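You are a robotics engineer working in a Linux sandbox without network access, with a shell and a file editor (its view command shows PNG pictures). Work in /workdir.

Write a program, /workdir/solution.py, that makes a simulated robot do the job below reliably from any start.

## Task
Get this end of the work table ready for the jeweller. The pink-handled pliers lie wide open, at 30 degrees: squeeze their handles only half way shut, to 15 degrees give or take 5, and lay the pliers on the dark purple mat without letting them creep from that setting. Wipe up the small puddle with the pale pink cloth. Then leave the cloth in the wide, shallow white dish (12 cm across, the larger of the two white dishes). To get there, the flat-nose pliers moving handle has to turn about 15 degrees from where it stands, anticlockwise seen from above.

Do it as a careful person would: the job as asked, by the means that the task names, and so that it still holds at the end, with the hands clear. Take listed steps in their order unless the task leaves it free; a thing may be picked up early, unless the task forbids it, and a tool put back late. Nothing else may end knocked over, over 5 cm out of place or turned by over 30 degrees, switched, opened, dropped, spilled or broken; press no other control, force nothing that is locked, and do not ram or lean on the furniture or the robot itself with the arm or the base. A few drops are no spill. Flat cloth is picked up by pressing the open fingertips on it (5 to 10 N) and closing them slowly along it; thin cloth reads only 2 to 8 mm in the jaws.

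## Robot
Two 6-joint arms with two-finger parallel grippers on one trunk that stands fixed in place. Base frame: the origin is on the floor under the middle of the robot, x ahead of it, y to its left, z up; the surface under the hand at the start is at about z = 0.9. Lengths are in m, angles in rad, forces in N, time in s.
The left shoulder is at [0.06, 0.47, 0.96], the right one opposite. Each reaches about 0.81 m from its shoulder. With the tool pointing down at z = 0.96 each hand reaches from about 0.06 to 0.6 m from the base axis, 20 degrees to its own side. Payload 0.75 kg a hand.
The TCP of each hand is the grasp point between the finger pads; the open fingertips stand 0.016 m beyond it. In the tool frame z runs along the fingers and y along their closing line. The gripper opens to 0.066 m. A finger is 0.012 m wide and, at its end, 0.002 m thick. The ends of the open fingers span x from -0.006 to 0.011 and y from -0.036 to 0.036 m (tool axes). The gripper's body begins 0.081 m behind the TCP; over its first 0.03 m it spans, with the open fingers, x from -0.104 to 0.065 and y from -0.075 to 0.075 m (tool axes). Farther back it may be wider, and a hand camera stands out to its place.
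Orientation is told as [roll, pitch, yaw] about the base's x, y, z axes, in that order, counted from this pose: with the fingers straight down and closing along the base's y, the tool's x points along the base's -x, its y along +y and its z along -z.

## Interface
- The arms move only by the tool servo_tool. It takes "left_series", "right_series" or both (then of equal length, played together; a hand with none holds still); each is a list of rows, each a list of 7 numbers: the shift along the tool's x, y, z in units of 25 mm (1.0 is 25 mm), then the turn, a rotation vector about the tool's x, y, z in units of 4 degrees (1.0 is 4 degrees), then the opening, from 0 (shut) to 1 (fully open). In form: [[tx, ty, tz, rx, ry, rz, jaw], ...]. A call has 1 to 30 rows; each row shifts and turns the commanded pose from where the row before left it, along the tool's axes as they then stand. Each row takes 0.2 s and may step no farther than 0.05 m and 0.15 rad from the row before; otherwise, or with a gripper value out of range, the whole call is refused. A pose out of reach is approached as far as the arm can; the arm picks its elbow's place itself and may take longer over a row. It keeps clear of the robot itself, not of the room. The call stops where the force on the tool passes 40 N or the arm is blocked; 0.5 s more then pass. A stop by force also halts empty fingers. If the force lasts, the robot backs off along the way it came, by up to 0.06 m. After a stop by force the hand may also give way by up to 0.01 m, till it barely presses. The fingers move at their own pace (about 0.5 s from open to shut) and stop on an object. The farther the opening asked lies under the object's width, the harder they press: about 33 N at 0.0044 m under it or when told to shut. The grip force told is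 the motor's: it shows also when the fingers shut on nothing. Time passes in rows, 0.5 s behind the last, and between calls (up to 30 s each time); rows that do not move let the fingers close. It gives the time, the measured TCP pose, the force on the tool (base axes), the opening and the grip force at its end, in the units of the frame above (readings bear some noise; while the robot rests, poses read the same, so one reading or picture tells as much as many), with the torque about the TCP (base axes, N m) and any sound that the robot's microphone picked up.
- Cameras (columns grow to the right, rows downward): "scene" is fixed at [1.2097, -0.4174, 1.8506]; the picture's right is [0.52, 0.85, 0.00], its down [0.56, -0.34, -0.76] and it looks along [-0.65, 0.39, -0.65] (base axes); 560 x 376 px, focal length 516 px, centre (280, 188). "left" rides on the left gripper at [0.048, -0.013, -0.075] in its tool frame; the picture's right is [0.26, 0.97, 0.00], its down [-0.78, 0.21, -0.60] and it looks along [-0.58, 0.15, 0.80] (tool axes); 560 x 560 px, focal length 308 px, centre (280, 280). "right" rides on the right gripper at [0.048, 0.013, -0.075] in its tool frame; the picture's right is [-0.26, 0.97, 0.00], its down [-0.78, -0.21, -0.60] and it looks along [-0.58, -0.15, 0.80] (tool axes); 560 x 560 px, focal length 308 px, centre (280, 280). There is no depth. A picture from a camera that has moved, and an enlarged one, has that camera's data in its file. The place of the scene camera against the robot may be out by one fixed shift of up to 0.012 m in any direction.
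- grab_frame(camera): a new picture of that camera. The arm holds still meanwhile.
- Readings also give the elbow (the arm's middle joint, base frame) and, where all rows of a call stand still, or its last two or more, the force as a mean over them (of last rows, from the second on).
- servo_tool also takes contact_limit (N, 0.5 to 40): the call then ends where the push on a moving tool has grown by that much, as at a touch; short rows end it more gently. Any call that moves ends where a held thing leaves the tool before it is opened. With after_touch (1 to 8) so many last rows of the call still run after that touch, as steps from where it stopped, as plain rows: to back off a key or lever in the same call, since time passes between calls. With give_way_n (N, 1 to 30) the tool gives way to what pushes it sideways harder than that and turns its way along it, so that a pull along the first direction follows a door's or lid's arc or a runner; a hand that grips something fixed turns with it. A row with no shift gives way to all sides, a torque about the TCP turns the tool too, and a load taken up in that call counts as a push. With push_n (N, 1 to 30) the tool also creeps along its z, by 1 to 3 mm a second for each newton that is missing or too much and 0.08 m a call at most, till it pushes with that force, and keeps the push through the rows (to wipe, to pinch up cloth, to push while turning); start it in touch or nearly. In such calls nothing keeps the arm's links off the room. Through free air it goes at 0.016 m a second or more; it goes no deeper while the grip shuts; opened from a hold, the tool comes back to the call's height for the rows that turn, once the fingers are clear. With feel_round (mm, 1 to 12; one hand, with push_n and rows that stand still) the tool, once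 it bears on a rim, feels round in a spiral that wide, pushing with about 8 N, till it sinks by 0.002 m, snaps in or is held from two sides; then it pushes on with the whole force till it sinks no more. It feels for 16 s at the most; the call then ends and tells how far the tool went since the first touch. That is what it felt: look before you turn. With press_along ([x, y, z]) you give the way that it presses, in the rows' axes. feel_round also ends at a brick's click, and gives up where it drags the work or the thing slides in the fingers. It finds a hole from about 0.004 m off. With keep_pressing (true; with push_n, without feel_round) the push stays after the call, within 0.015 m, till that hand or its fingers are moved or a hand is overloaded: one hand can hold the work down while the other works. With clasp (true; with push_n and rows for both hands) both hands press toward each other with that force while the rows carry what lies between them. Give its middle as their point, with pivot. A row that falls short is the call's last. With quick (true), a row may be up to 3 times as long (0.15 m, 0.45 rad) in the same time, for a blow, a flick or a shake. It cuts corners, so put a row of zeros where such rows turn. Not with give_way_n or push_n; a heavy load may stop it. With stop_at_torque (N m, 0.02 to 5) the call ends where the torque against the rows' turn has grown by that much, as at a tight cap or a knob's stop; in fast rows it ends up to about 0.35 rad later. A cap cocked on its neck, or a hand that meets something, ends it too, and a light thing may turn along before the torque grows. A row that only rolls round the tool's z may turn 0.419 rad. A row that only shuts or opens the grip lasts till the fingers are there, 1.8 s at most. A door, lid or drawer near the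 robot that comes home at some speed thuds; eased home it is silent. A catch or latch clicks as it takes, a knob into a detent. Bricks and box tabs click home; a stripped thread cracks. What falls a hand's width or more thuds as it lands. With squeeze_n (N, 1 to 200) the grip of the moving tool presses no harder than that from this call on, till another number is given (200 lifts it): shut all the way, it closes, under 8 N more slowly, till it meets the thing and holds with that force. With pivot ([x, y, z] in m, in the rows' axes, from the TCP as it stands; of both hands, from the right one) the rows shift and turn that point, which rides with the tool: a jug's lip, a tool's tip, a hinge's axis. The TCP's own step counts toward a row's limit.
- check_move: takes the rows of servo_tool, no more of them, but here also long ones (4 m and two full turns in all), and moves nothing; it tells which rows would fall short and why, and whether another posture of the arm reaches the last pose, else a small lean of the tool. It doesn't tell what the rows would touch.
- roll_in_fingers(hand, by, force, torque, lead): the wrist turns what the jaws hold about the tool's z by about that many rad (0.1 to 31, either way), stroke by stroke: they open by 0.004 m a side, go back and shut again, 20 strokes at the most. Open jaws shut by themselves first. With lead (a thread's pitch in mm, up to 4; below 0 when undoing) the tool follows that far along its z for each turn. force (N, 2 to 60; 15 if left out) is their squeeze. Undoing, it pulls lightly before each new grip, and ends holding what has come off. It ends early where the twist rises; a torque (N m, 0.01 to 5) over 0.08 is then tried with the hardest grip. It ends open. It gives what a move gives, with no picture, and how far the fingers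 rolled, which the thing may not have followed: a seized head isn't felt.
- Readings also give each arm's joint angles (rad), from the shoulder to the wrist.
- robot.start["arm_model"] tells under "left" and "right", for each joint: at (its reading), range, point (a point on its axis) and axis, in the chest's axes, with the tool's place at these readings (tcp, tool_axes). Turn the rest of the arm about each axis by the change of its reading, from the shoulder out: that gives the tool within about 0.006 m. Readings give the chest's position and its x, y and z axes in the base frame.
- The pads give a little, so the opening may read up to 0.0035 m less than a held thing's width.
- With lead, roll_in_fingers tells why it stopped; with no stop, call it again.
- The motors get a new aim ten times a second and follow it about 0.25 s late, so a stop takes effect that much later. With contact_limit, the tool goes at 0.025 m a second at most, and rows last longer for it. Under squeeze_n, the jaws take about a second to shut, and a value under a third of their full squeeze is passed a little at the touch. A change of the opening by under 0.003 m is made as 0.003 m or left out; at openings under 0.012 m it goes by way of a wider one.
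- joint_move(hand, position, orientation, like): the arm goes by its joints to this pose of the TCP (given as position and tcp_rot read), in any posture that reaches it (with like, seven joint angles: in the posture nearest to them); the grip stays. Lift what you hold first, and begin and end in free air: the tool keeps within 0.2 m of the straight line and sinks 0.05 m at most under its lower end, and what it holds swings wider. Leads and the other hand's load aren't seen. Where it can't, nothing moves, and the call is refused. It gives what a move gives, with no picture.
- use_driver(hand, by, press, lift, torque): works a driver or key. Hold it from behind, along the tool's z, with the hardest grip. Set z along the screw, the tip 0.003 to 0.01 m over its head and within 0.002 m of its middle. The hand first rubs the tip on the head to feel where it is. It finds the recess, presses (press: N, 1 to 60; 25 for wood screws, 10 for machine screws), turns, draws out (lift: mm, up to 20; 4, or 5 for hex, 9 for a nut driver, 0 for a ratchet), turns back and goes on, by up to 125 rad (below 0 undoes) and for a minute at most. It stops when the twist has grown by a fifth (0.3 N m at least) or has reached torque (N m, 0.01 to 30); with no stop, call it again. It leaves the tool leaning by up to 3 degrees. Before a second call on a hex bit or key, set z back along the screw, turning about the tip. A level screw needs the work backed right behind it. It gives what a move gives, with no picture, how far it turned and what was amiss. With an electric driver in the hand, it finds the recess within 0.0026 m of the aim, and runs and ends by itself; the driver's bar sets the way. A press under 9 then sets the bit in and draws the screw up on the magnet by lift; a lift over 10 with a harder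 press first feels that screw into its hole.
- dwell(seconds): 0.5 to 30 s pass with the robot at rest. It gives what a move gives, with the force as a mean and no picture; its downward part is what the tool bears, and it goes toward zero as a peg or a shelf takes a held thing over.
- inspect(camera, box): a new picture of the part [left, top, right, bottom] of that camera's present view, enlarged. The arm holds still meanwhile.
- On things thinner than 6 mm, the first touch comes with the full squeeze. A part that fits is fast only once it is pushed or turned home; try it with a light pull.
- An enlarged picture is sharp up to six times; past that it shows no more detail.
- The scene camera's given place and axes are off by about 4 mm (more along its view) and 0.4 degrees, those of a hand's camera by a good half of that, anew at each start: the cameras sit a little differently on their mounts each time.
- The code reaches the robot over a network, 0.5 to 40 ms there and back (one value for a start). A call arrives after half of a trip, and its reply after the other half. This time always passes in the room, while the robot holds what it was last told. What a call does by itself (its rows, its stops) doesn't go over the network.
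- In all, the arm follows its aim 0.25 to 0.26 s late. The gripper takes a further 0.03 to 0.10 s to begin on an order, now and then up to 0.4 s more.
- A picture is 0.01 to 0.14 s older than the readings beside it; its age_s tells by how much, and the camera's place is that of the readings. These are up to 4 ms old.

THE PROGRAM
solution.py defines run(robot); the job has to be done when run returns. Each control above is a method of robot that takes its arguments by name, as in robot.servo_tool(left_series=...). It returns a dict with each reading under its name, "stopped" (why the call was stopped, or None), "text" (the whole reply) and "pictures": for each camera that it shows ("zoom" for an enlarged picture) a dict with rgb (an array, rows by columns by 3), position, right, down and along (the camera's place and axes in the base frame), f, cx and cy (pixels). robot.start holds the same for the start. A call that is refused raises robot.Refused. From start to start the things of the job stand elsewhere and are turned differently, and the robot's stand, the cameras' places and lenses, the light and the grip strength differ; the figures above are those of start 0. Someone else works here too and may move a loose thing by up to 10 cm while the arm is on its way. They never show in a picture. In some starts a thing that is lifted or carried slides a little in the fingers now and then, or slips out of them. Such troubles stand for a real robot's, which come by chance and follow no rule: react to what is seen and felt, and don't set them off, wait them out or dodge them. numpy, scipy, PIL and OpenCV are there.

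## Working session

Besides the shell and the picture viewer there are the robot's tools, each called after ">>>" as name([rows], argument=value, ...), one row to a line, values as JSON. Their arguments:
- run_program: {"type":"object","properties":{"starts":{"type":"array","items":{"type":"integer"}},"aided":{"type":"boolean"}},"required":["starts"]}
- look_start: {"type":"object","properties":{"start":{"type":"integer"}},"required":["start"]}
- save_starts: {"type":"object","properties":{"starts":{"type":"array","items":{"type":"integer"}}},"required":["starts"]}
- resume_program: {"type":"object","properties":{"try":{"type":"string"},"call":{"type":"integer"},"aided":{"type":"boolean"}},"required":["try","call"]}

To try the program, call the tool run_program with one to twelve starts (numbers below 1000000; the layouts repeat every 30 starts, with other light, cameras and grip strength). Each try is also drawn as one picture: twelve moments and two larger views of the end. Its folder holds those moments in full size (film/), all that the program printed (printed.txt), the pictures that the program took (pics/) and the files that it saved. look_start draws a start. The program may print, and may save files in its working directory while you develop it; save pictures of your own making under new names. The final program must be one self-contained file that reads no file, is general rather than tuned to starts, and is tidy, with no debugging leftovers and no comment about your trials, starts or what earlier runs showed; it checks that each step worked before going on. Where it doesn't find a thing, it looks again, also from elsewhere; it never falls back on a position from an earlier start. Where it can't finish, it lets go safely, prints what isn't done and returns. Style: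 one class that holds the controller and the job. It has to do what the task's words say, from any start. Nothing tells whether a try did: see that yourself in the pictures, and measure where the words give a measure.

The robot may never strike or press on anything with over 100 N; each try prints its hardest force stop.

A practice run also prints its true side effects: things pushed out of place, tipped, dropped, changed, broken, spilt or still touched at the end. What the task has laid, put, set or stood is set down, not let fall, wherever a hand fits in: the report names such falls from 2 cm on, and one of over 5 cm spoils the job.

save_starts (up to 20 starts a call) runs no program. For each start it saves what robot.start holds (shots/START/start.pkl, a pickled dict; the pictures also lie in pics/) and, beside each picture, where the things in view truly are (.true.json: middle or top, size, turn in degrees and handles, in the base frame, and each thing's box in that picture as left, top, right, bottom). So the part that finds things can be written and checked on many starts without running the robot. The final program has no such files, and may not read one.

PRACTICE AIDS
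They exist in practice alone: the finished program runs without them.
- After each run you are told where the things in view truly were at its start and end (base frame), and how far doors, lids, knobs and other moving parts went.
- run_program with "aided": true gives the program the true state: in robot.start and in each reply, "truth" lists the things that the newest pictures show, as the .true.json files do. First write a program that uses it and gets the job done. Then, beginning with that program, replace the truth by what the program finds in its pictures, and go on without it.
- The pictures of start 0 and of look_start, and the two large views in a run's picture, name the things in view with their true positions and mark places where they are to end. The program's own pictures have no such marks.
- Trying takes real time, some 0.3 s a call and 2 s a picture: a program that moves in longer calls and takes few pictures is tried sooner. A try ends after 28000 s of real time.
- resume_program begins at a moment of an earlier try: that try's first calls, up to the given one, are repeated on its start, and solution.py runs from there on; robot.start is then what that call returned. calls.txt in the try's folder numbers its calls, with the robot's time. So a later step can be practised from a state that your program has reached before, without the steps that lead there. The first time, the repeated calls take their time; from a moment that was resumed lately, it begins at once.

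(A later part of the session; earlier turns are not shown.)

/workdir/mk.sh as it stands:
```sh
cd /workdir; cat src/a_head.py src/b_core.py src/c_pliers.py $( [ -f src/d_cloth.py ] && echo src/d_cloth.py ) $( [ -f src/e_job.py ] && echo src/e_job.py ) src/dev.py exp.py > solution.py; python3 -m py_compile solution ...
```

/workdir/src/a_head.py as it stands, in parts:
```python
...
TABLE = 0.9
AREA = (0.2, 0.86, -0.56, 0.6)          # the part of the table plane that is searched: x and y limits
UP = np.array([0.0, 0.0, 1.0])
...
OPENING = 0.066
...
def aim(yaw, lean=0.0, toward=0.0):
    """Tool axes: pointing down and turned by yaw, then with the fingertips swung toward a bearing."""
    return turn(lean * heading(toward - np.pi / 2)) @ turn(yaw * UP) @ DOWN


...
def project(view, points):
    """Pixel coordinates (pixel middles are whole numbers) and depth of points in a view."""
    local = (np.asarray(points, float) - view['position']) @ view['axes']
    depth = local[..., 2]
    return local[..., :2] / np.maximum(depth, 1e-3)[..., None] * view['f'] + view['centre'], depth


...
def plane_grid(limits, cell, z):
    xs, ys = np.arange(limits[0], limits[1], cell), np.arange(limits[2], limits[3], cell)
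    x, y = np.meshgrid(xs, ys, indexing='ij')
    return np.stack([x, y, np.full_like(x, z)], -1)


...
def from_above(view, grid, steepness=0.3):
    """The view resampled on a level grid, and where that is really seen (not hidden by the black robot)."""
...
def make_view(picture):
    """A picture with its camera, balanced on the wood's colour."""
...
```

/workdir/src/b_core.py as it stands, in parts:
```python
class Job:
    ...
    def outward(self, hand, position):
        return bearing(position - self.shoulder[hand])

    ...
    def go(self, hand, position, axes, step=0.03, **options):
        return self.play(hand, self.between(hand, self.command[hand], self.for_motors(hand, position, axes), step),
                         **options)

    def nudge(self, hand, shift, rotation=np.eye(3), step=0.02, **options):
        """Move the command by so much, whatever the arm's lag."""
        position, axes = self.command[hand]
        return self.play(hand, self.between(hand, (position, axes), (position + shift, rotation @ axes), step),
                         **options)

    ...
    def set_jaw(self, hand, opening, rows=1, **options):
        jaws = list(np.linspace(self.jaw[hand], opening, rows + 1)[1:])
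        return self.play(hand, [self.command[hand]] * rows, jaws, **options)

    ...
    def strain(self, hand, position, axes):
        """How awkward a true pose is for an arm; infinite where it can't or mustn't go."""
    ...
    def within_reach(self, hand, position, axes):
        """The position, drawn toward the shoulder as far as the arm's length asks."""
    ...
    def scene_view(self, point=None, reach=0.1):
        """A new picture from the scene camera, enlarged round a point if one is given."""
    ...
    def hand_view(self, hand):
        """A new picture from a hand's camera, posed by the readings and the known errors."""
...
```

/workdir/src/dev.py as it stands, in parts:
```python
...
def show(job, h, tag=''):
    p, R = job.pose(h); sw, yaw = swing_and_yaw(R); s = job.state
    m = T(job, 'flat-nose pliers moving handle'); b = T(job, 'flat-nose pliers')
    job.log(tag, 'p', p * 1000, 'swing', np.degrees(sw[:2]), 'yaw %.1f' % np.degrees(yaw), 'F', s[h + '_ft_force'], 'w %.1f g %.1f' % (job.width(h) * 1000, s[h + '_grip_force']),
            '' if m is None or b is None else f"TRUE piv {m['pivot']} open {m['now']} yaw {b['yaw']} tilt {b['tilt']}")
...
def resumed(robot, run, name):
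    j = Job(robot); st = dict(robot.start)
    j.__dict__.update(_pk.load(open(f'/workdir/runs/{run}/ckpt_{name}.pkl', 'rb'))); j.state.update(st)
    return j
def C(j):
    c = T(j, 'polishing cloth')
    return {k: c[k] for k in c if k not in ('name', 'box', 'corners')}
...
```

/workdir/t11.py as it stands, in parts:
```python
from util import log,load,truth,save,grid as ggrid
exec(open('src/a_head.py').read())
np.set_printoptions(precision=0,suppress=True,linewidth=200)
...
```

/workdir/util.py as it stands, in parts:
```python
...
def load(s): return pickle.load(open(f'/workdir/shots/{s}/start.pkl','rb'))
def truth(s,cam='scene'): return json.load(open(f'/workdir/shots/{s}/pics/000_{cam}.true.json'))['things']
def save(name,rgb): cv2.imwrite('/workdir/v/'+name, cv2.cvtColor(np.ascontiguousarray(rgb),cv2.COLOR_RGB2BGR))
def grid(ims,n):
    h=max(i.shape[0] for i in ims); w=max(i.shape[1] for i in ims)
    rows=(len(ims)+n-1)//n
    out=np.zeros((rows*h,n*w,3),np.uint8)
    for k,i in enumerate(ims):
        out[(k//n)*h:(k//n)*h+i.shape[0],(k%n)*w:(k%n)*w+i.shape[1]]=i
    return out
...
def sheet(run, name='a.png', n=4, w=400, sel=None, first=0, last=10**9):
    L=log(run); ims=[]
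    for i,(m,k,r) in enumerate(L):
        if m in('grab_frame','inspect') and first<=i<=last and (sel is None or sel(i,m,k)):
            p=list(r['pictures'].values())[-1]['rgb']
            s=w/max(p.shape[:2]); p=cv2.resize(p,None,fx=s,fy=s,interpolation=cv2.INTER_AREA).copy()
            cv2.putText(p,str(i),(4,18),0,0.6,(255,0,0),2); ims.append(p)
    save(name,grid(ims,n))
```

View /workdir/v/a.png

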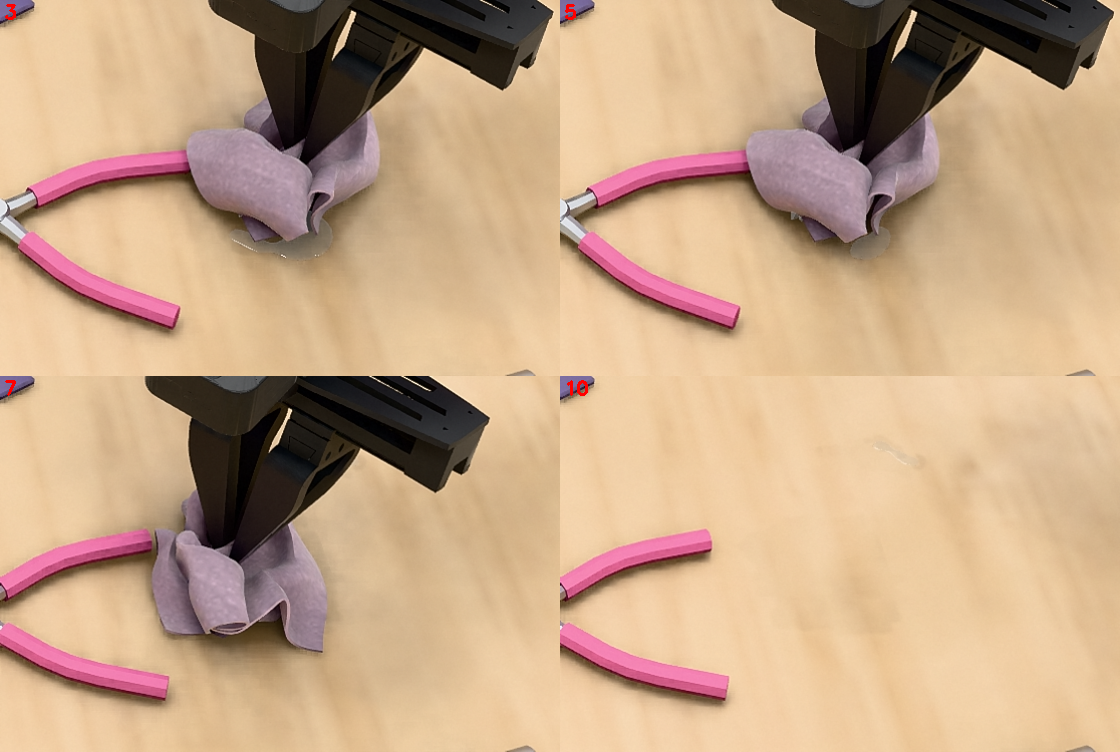

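```bash
cd /workdir && tail -2 runs/012_start15/calls.txt; cat > exp.py <<'EOF'
def main(robot):
    j = resumed(robot, '012_start15', 'w1'); h = 'left'
    dish = np.array([0.625, 0.264, 0.904])
    out = j.outward(h, dish) - 0.3
    for lean in np.radians(np.arange(0, 60, 3)):
        axes = aim(out, lean, j.outward(h, dish))
        if j.strain(h, dish + 0.12 * UP, axes) < 1: break
    j.log('lean', np.degrees(lean))
    j.go(h, dish + [-0.04, -0.06, 0.15], axes, step=0.02)
    j.go(h, j.within_reach(h, dish + 0.14 * UP, axes), axes, step=0.02); show(j, h, 'over'); j.scene_view(dish + 0.05 * UP, 0.12); j.log(C(j)); j.hand_view(h)
    j.ckpt('over')
    j.go(h, dish + 0.08 * UP, axes, step=0.01); show(j, h, 'mid'); j.scene_view(dish + 0.02 * UP, 0.1); j.log(C(j))
    j.go(h, dish + 0.04 * UP, axes, step=0.01); show(j, h, 'low'); j.scene_view(dish + 0.02 * UP, 0.1); j.log(C(j))
    j.set_jaw(h, 0.03, rows=5); show(j, h, 'open'); j.scene_view(dish + 0.02 * UP, 0.1); j.log(C(j))
    j.nudge(h, -0.08 * axes[:, 2], step=0.01); j.set_jaw(h, OPENING); j.hand_view(h)
    j.nudge(h, np.array([-0.08, -0.05, 0.03])); j.scene_view(dish + 0.02 * UP, 0.1); j.log(C(j))
EOF
sh mk.sh
```

```text
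29 43.7 s servo_tool
30 43.7 s inspect
```

>>> resume_program(try="012_start15", call=30, aided=true)

```text
start 15: the program ran to its end; ended at 59 s after 15 calls; force stops 0; side effects: none; picture: runs/013_start15/film.png
truly, at the start (base frame, m): flat-nose pliers moving handle middle [0.532, -0.059, 0.905], turned to 30.0 degrees (shut 0.0, open 30.0); flat-nose pliers middle [0.49, -0.064, 0.905], turned -90.0 degrees; bead mat top [0.336, -0.122, 0.904], turned -152.0 degrees; polishing cloth middle [0.388, 0.106, 0.901], its own corners [[0.461, 0.185, 0.902], [0.314, 0.179, 0.902], [0.316, 0.032, 0.901], [0.463, 0.039, 0.901]], 100% lying open; drip dish top [0.625, 0.264, 0.904], turned 75.0 degrees; plain ring middle [0.42, 0.23, 0.903], turned 180.0 degrees; bead mat middle [0.336, -0.122, 0.902], turned -152.0 degrees; plain ring middle [0.47, 0.23, 0.903], turned 180.0 degrees; ring reducing press ram middle [0.47, 0.41, 1.037], slid to -0.0 (shut 0.0, open 0.046); ring reducing press lever middle [0.5, 0.384, 1.203], turned to -0.0 degrees (shut 0.0, open 65.0); drip dish middle [0.625, 0.264, 0.911], turned 75.0 degrees
truly, at the end (base frame, m): flat-nose pliers moving handle middle [0.536, -0.068, 0.905], turned to 26.0 degrees (shut 0.0, open 30.0); flat-nose pliers middle [0.498, -0.079, 0.905], turned -83.0 degrees; bead mat top [0.336, -0.122, 0.904], turned -152.0 degrees; polishing cloth middle [0.629, 0.266, 0.924], its own corners [[0.666, 0.279, 0.905], [0.578, 0.268, 0.905], [0.631, 0.252, 0.905], [0.671, 0.253, 0.91]], 25% lying open; drip dish top [0.625, 0.264, 0.904], turned 75.0 degrees; plain ring middle [0.47, 0.23, 0.903], turned 180.0 degrees; plain ring middle [0.42, 0.23, 0.903], turned 180.0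 degrees; drip dish middle [0.625, 0.264, 0.911], turned 75.0 degrees; ring reducing press ram middle [0.47, 0.41, 1.037], slid to -0.0 (shut 0.0, open 0.046); ring reducing press lever middle [0.5, 0.384, 1.203], turned to -0.0 degrees (shut 0.0, open 65.0); glass bead middle [0.571, 0.423, 0.909], turned 161.0 degrees; glass bead middle [0.589, 0.421, 0.909], turned 176.0 degrees; glass bead middle [0.57, 0.439, 0.909], turned -178.0 degrees; glass bead middle [0.622, 0.422, 0.909], turned 171.0 degrees; glass bead middle [0.59, 0.438, 0.909], turned 156.0 degrees; glass bead middle [0.64, 0.421, 0.909], turned 174.0 degrees
truly, parts that move: flat-nose pliers moving handle turns from 0 (shut) to 30 (open) degrees: 30 at the start, 26 to 30 on the way, 26 at the end; ring reducing press ram slides from 0 (shut) to 46 (open) mm: -0 at the start, -0 to -0 on the way, -0 at the end; ring reducing press lever turns from 0 (shut) to 65 (open) degrees: -0 at the start, -0 to -0 on the way, -0 at the end; composing table clasps drawer slides from 0 (shut) to 668 (open) mm: 0 at the start, 0 to 0 on the way, 0 at the end; composing table chains drawer slides from 0 (shut) to 668 (open) mm: 0 at the start, 0 to 0 on the way, 0 at the end
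```

```bash
cd /workdir && cut -c1-230 runs/013_start15/dev.txt; python3 -c "
from util import *
sheet('013_start15',w=460,n=4)"
```

```text
[44s #1] lean 21.0
[48s #3] over p [ 612.   270.9 1067.1] swing [ -9.1 -21.1] yaw -36.8 F [-18.8, 5.7, -6.0] w 2.1 g 32.8 TRUE piv [0.51, -0.102, 0.905] open 26.0 yaw -83.0 tilt 0
[48s #4] {'centre': [0.615, 0.27, 1.029], 'top_z': 1.069, 'own_corners': [[0.634, 0.282, 0.985], [0.57, 0.274, 0.989], [0.617, 0.26, 0.987], [0.659, 0.257, 1.013]], 'lies_open': 0.25}
[48s #5] CKPT over call 4
[50s #6] mid p [ 624.3  266.9 1010.8] swing [ -9.3 -21.7] yaw -36.6 F [3.7, -0.8, 6.5] w 2.1 g 33.1 TRUE piv [0.51, -0.102, 0.905] open 26.0 yaw -83.0 tilt 0
[50s #7] {'centre': [0.627, 0.265, 0.973], 'top_z': 1.013, 'own_corners': [[0.646, 0.278, 0.929], [0.579, 0.267, 0.934], [0.631, 0.255, 0.931], [0.671, 0.251, 0.957]], 'lies_open': 0.25}
[51s #8] low p [625.5 265.5 971.6] swing [ -9.3 -21.7] yaw -36.6 F [4.2, -1.3, 6.8] w 2.1 g 33.1 TRUE piv [0.51, -0.102, 0.905] open 26.0 yaw -83.0 tilt 0
[51s #9] {'centre': [0.63, 0.265, 0.934], 'top_z': 0.973, 'own_corners': [[0.663, 0.278, 0.905], [0.578, 0.268, 0.905], [0.631, 0.252, 0.906], [0.671, 0.254, 0.915]], 'lies_open': 0.24}
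[54s #10] open p [625.3 265.1 971.2] swing [ -9.4 -21.6] yaw -36.5 F [-0.9, -0.1, -1.7] w 30.1 g 0.1 TRUE piv [0.51, -0.102, 0.905] open 26.0 yaw -83.0 tilt 0
[54s #11] {'centre': [0.629, 0.266, 0.924], 'top_z': 0.959, 'own_corners': [[0.666, 0.279, 0.905], [0.578, 0.268, 0.905], [0.631, 0.252, 0.905], [0.671, 0.253, 0.91]], 'lies_open': 0.25}
[59s #16] {'centre': [0.629, 0.266, 0.924], 'top_z': 0.959, 'own_corners': [[0.666, 0.279, 0.905], [0.578, 0.268, 0.905], [0.631, 0.252, 0.905], [0.671, 0.253, 0.91]], 'lies_open': 0.25}
```

View /workdir/v/a.png

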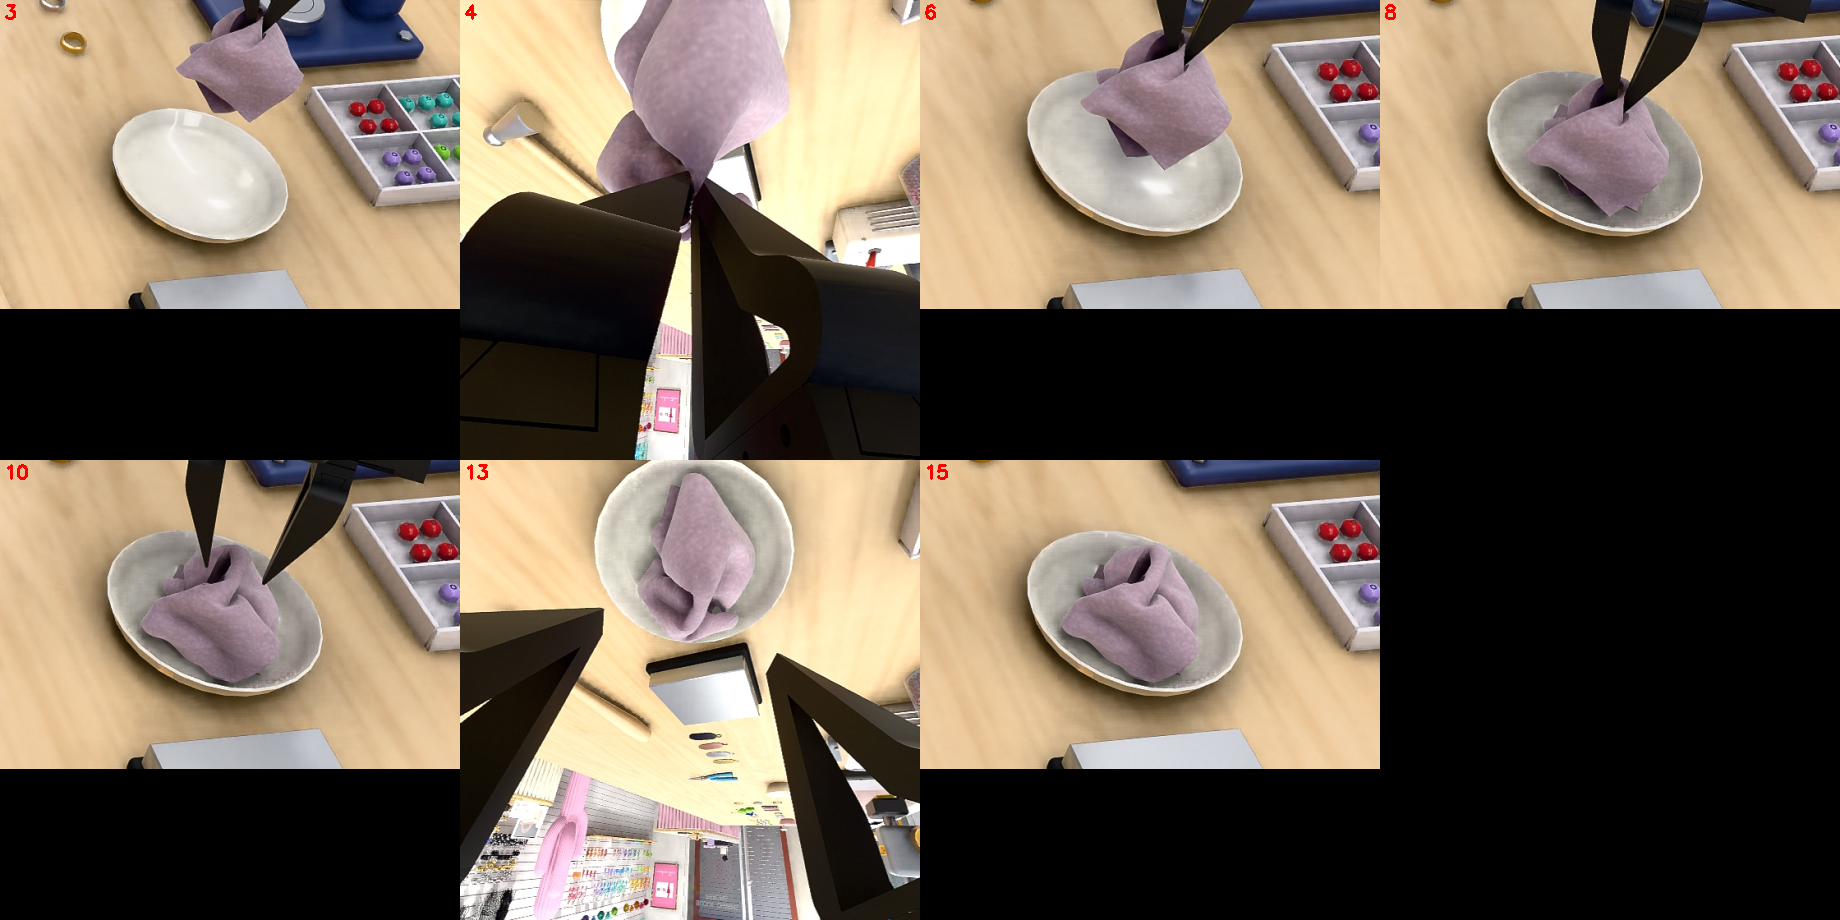

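```bash
cd /workdir && ls runs; grep -h -E "gripped|lifted" runs/00[1-8]*/dev.txt runs/00[1-8]*/printed.txt 2>/dev/null | cut -c1-200 | head -20; python3 -c "
from util import *
sheet('008_start15',w=460,n=4,first=27)"
```

```text
003_start4
004_start20
004_start5
006_start1
006_start12
006_start22
006_start26
007_start5
008_start15
008_start5
009_start15
010_start15
011_start15
012_start15
013_start15
[55s #38] gripped p [480.7 -59.5 913.6] swing [27.9  6.3] yaw -76.8 F [-14.4, -11.0, 2.0] w 12.3 g 32.7 TRUE piv [0.501, -0.088, 0.905] open 18.4 yaw -97.0 tilt 0
[57s #39] lifted p [477.1 -63.6 933.7] swing [26.3  7.4] yaw -77.3 F [-15.4, -10.2, -7.7] w 12.6 g 32.7 TRUE piv [0.498, -0.092, 0.926] open 19.1 yaw -97.0 tilt 2
[57s #37] gripped p [ 488.  -142.8  913.8] swing [ 0.5 -0.6] yaw -71.5 F [-9.4, -6.9, 3.0] w 12.9 g 32.9 TRUE piv [0.504, -0.188, 0.905] open 15.0 yaw -94.0 tilt 0
[58s #38] lifted p [ 484.1 -144.7  938.7] swing [-0.5  0.6] yaw -71.5 F [-16.0, -12.0, -6.2] w 12.7 g 33.4 TRUE piv [0.502, -0.19, 0.93] open 17.0 yaw -93.0 tilt 4
```

View /workdir/v/a.png

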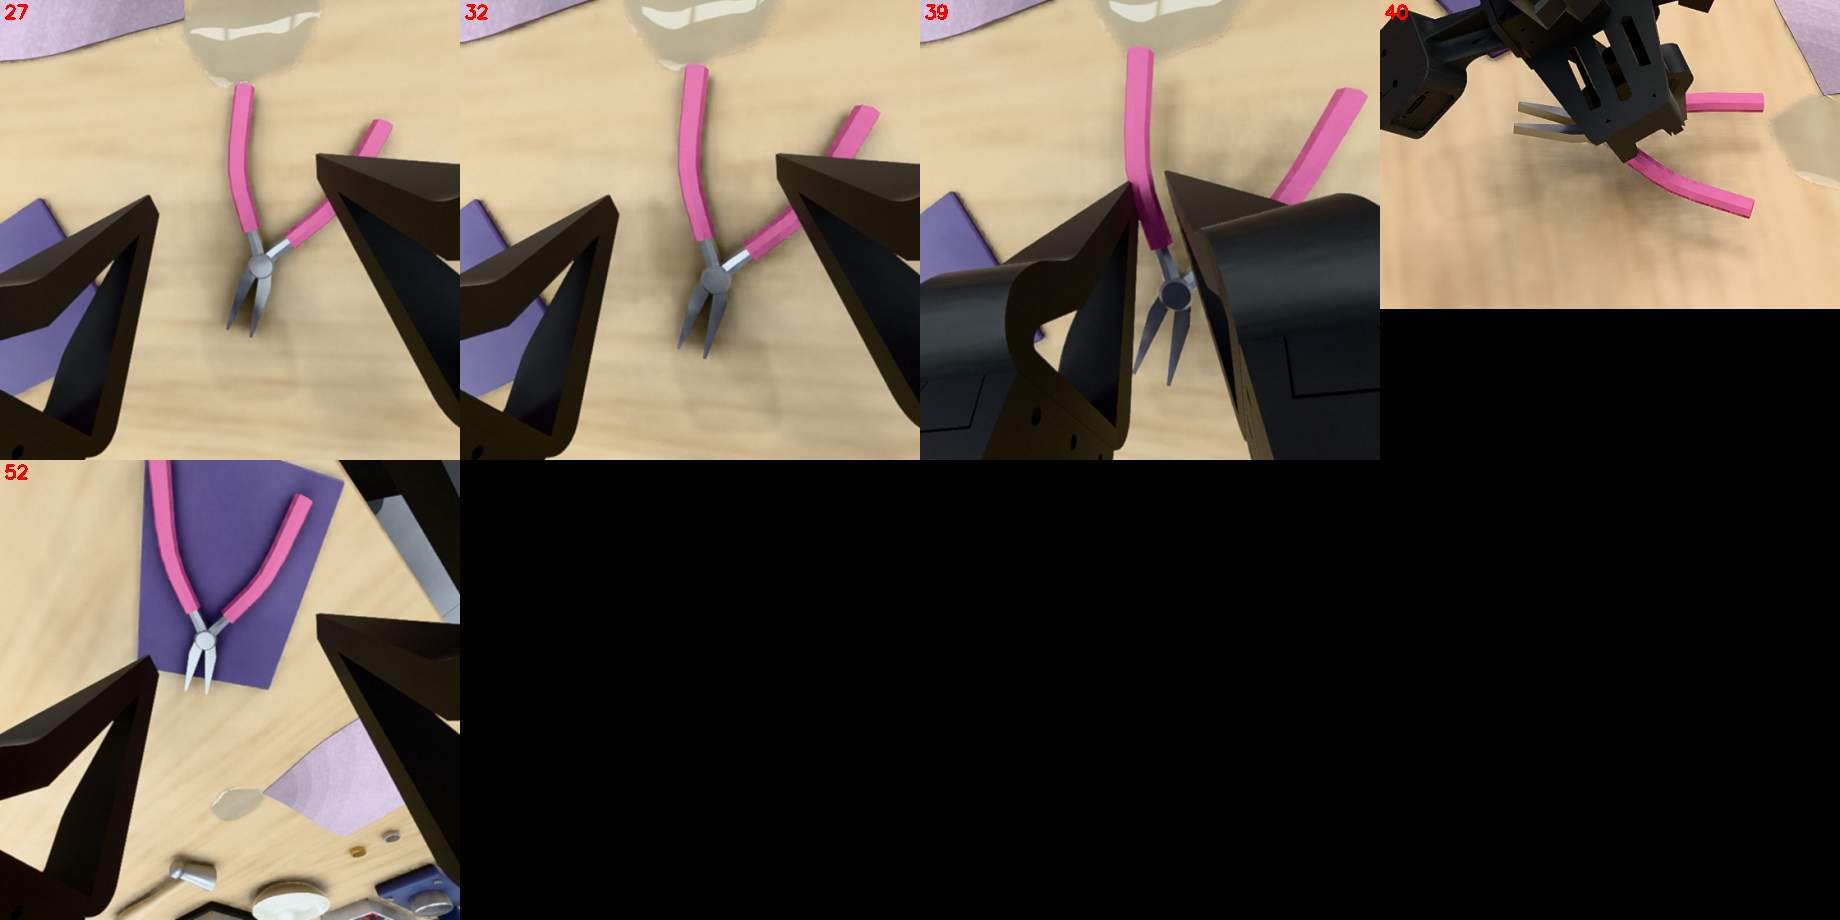

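```bash
cd /workdir && cat t11.py; cat devbase.py | head -30; python3 - <<'EOF'
from util import *
exec(open('src/a_head.py').read())
ims=[]
for s in [0,1,4,7,13,16,21,33,42,45,38,29]:
    v=make_view(load(s)['pictures']['scene'])
    g=plane_grid(AREA,0.0025,TABLE)
    im,seen=from_above(v,g)
    im=np.clip(im,0,255).astype(np.uint8)[::-1,::-1].copy()
    cv2.putText(im,f"{s} {np.round(v['position'],1)}",(4,14),0,0.45,(255,0,0),1)
    ims.append(im)
save('a.png',grid(ims,4))
EOF
```

```text
from util import log,load,truth,save,grid as ggrid
exec(open('src/a_head.py').read())
np.set_printoptions(precision=0,suppress=True,linewidth=200)
for s in range(50):
    v=make_view(load(s)['pictures']['scene']); T={o['name']:o for o in truth(s)}
    m=find_mat(v); t=T['bead mat']
    print(s,None if m is None else (np.round((m[:2]-(t.get('centre') or t['top'])[:2])*1000).tolist(),round((np.degrees(m[3])-t['yaw']+90)%180-90)),end='; ')
import time, pickle
import numpy as np, cv2
from scipy.spatial.transform import Rotation as Rot
np.set_printoptions(precision=4, suppress=True, linewidth=200)
R0 = np.diag([-1.0, 1.0, -1.0])
SH = {'left': np.array([0.06, 0.47, 0.96]), 'right': np.array([0.06, -0.47, 0.96])}
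def rpy2R(r): return Rot.from_euler('xyz', r).as_matrix() @ R0
def R2rpy(R): return Rot.from_matrix(R @ R0).as_euler('xyz')
def aim(yaw, lean=0.0, toward=0.0):
    ax = np.array([np.sin(toward), -np.cos(toward), 0.0])
    return Rot.from_rotvec(ax * lean).as_matrix() @ Rot.from_euler('z', yaw).as_matrix() @ R0
class Dev:
    def __init__(s, robot):
        s.r = robot; s.st = dict(robot.start); s.jaw = {h: min(1.0, s.st[h + '_gripper_width'] / 0.066) for h in SH}; s.log = []
    def take(s, rep, tag=''):
        s.st.update(rep); s.log.append((tag, {k: v for k, v in rep.items()})); return rep
    def pose(s, h): return np.array(s.st[h + '_position']), rpy2R(s.st[h + '_tcp_rot'])
    def show(s, h, tag=''):
        t = s.st
        print(f"{tag:14s} t={t['time_s']:.1f} p={t[h+'_position']} r={t[h+'_tcp_rot']} F={t[h+'_ft_force']} w={t[h+'_gripper_width']} g={t[h+'_grip_force']} stop={t['stopped']}")
    def rows(s, h, p, R, jaw=None, step=0.03, turn=0.12):
        p0, Ra = s.pose(h)
        rv = Rot.from_matrix(Ra.T @ R).as_rotvec()
        n = int(max(1, np.ceil(np.linalg.norm(p - p0) / step), np.ceil(np.linalg.norm(rv) / turn)))
        j0 = s.jaw[h]; j1 = j0 if jaw is None else jaw
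        out = []
        for i in range(n):
            Ri = Ra @ Rot.from_rotvec(rv * i / n).as_matrix()
            out.append([*(Ri.T @ (p - p0) / n / 0.025), *(np.degrees(rv / n) / 4), j0 + (j1 - j0) * (i + 1) / n])
        s.jaw[h] = j1
```

View /workdir/v/a.png

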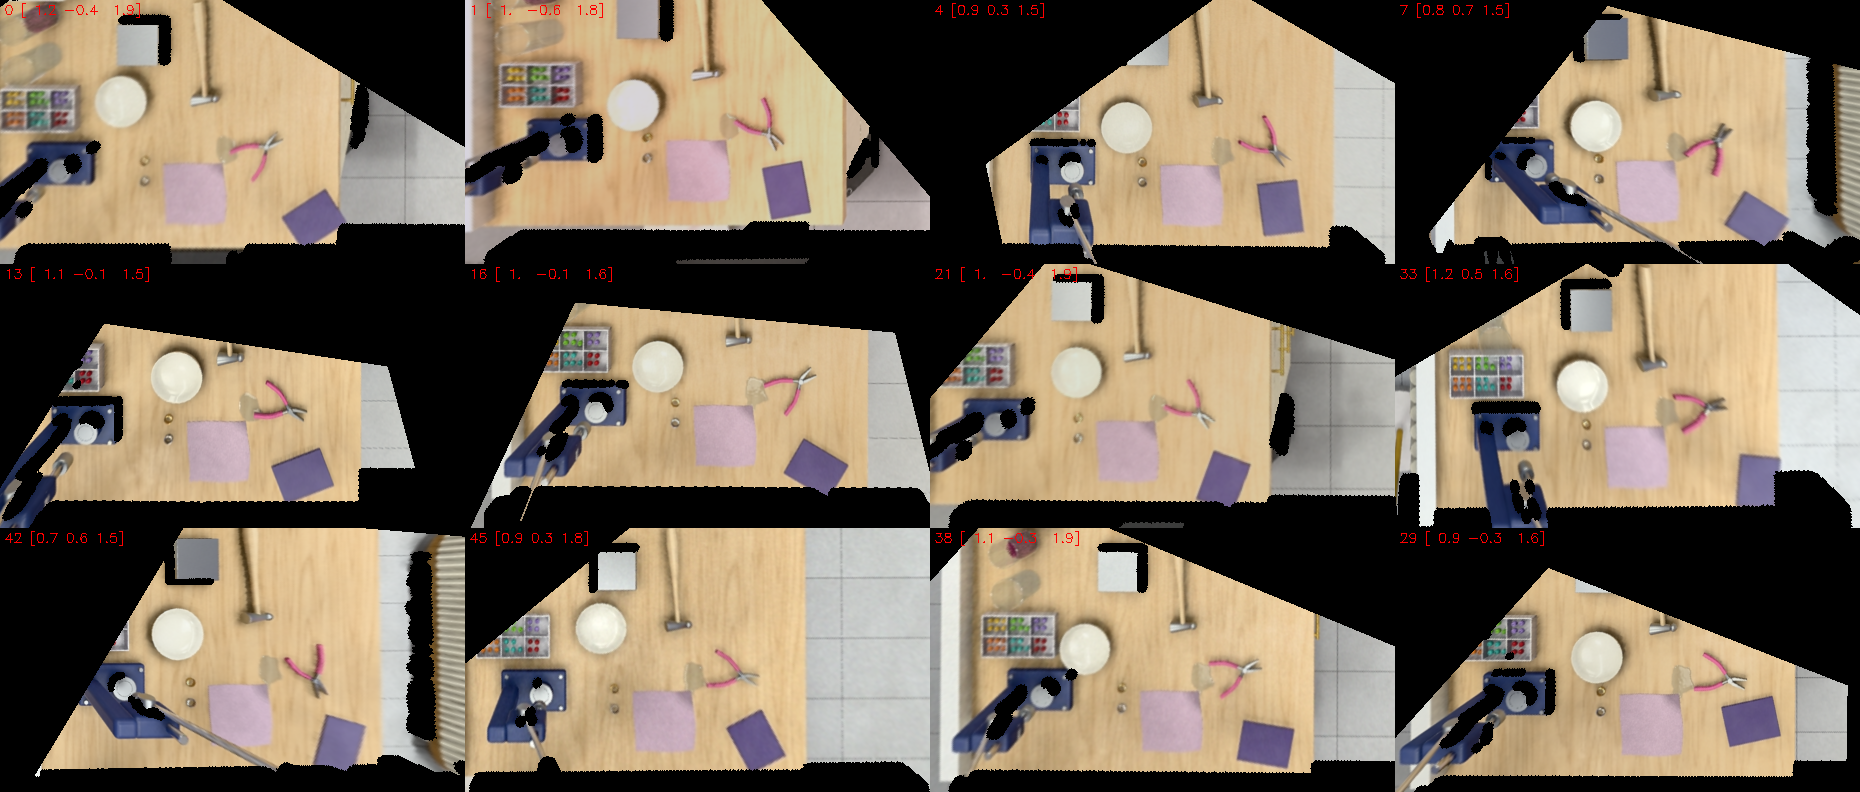

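```bash
cd /workdir && cat > t12.py <<'EOF'
from util import log,load,truth,save,grid as ggrid
exec(open('src/a_head.py').read())
np.set_printoptions(precision=2,suppress=True,linewidth=200)
acc={}
for s in range(50):
    T={o['name']:o for o in truth(s)}
    c=np.array(T['polishing cloth']['centre'])
    pts={'mat':np.array(T['bead mat'].get('centre') or T['bead mat']['top']),'cloth':c,'wetcorner':c+[0.055,-0.05,0],'dish':np.array(T['drip dish'].get('centre') or T['drip dish']['top']),'press':np.array([c[0]+0.082,c[1]+0.304+0.072,1.0]),'wood':c+[0.16,0.0,0]}
    for cam in ('scene','left','right'):
        v=make_view(load(s)['pictures'][cam])
        for n,p in pts.items():
            q,d=project(v,p); H,W=v['image'].shape[:2]
            if d>0 and 5<q[0]<W-5 and 5<q[1]<H-5:
                x,y=int(q[0]),int(q[1])
                if v['hidden'][y,x] and n!='press': continue
                col=np.median(v['image'][y-2:y+3,x-2:x+3].reshape(-1,3),0)
                acc.setdefault((n,cam=='scene'),[]).append([*col,col[0]/col[1],col[2]/col[1],col[2]/col[0],s])
for k,a in sorted(acc.items()):
    a=np.array(a); print(k,len(a)); 
    for q in (0,5,50,95,100): print('    ',q,np.percentile(a[:,:6],q,axis=0))
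EOF
python3 t12.py
```

```text
('cloth', False) 60
     0 [182.73 157.96 168.73   1.14   1.04   0.87]
     5 [186.03 160.09 170.23   1.15   1.05   0.9 ]
     50 [197.03 170.54 183.95   1.16   1.08   0.93]
     95 [213.79 183.87 198.59   1.18   1.09   0.95]
     100 [219.07 192.31 204.79   1.22   1.1    0.95]
('cloth', True) 50
     0 [182.65 159.23 172.37   1.13   1.05   0.88]
     5 [185.73 160.95 173.31   1.13   1.06   0.91]
     50 [196.7  171.78 184.51   1.15   1.08   0.94]
     95 [210.54 183.42 198.64   1.16   1.09   0.96]
     100 [213.91 187.72 203.19   1.22   1.1    0.97]
('dish', False) 48
     0 [122.8  102.15  73.74   0.95   0.72   0.6 ]
     5 [212.83 195.05 187.78   0.96   0.9    0.88]
     50 [231.73 231.13 219.38   1.     0.94   0.93]
     95 [250.22 250.42 236.09   1.08   1.     1.  ]
     100 [257.52 257.92 243.67   1.2    1.06   1.08]
('dish', True) 50
     0 [215.35 209.18 204.09   0.95   0.91   0.9 ]
     5 [220.45 219.85 204.94   0.98   0.92   0.91]
     50 [232.82 232.85 218.26   1.01   0.94   0.93]
     95 [248.03 247.95 236.67   1.02   0.98   1.  ]
     100 [254.04 252.94 240.73   1.03   1.02   1.01]
('mat', False) 35
     0 [ 83.72  71.09 117.33   1.17   1.47   1.12]
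     5 [ 87.14  72.48 118.59   1.17   1.51   1.21]
     50 [ 93.74  78.27 123.47   1.2    1.59   1.33]
     95 [104.81  86.51 130.03   1.3    1.66   1.38]
     100 [114.31  86.97 133.01   1.38   1.67   1.41]
('mat', True) 50
     0 [ 93.46  81.26 126.5    1.06   1.32   1.19]
     5 [ 96.39  82.37 128.49   1.08   1.35   1.22]
     50 [110.15  96.94 139.56   1.13   1.43   1.28]
     95 [120.3  109.63 148.71   1.18   1.57   1.35]
     100 [124.87 116.95 158.44   1.23   1.63   1.37]
('press', False) 28
     0 [3.5  1.18 1.29 0.68 0.28 0.18]
     5 [5.12 2.77 2.67 0.76 0.57 0.33]
     50 [31.2  31.12 49.49  1.15  1.65  1.41]
     95 [160.4  141.47 130.42   2.12   2.09   2.43]
     100 [197.45 173.58 157.96   3.1    2.19   2.88]
('press', True) 48
     0 [16.07 15.08 35.75  0.68  0.85  0.77]
     5 [18.39 20.53 42.37  0.71  1.04  0.94]
     50 [37.72 47.42 81.63  0.88  1.76  1.98]
     95 [91.14 93.02 99.73  1.16  2.3   2.76]
     100 [129.09 115.94 136.08   1.61   2.61   2.89]
('wetcorner', False) 28
     0 [159.18 137.34 125.51   1.1    0.76   0.65]
     5 [164.49 141.93 150.01   1.13   0.87   0.72]
     50 [189.09 164.48 174.85   1.15   1.07   0.93]
     95 [215.28 193.92 200.9    1.17   1.09   0.95]
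     100 [231.58 198.93 211.15   1.35   1.09   0.98]
('wetcorner', True) 50
     0 [157.68 134.94 141.2    1.13   1.     0.87]
     5 [163.78 141.4  149.88   1.13   1.04   0.89]
     50 [184.6  160.17 171.15   1.15   1.07   0.93]
     95 [207.82 180.74 192.91   1.17   1.09   0.95]
     100 [214.79 184.17 198.7    1.24   1.1    0.96]
('wood', False) 49
     0 [160.24 135.49  97.31   1.02   0.72   0.61]
     5 [215.02 187.22 143.11   1.07   0.76   0.66]
     50 [225.32 199.23 155.3    1.14   0.78   0.69]
     95 [235.64 210.5  164.8    1.16   0.79   0.72]
     100 [242.15 212.18 165.21   1.18   0.85   0.76]
('wood', True) 50
     0 [214.51 185.64 141.09   1.12   0.76   0.65]
     5 [215.9  187.31 141.99   1.14   0.76   0.65]
     50 [221.32 193.19 147.93   1.15   0.76   0.67]
     95 [227.07 198.89 153.64   1.16   0.78   0.68]
     100 [234.35 201.66 155.35   1.17   0.79   0.69]
```

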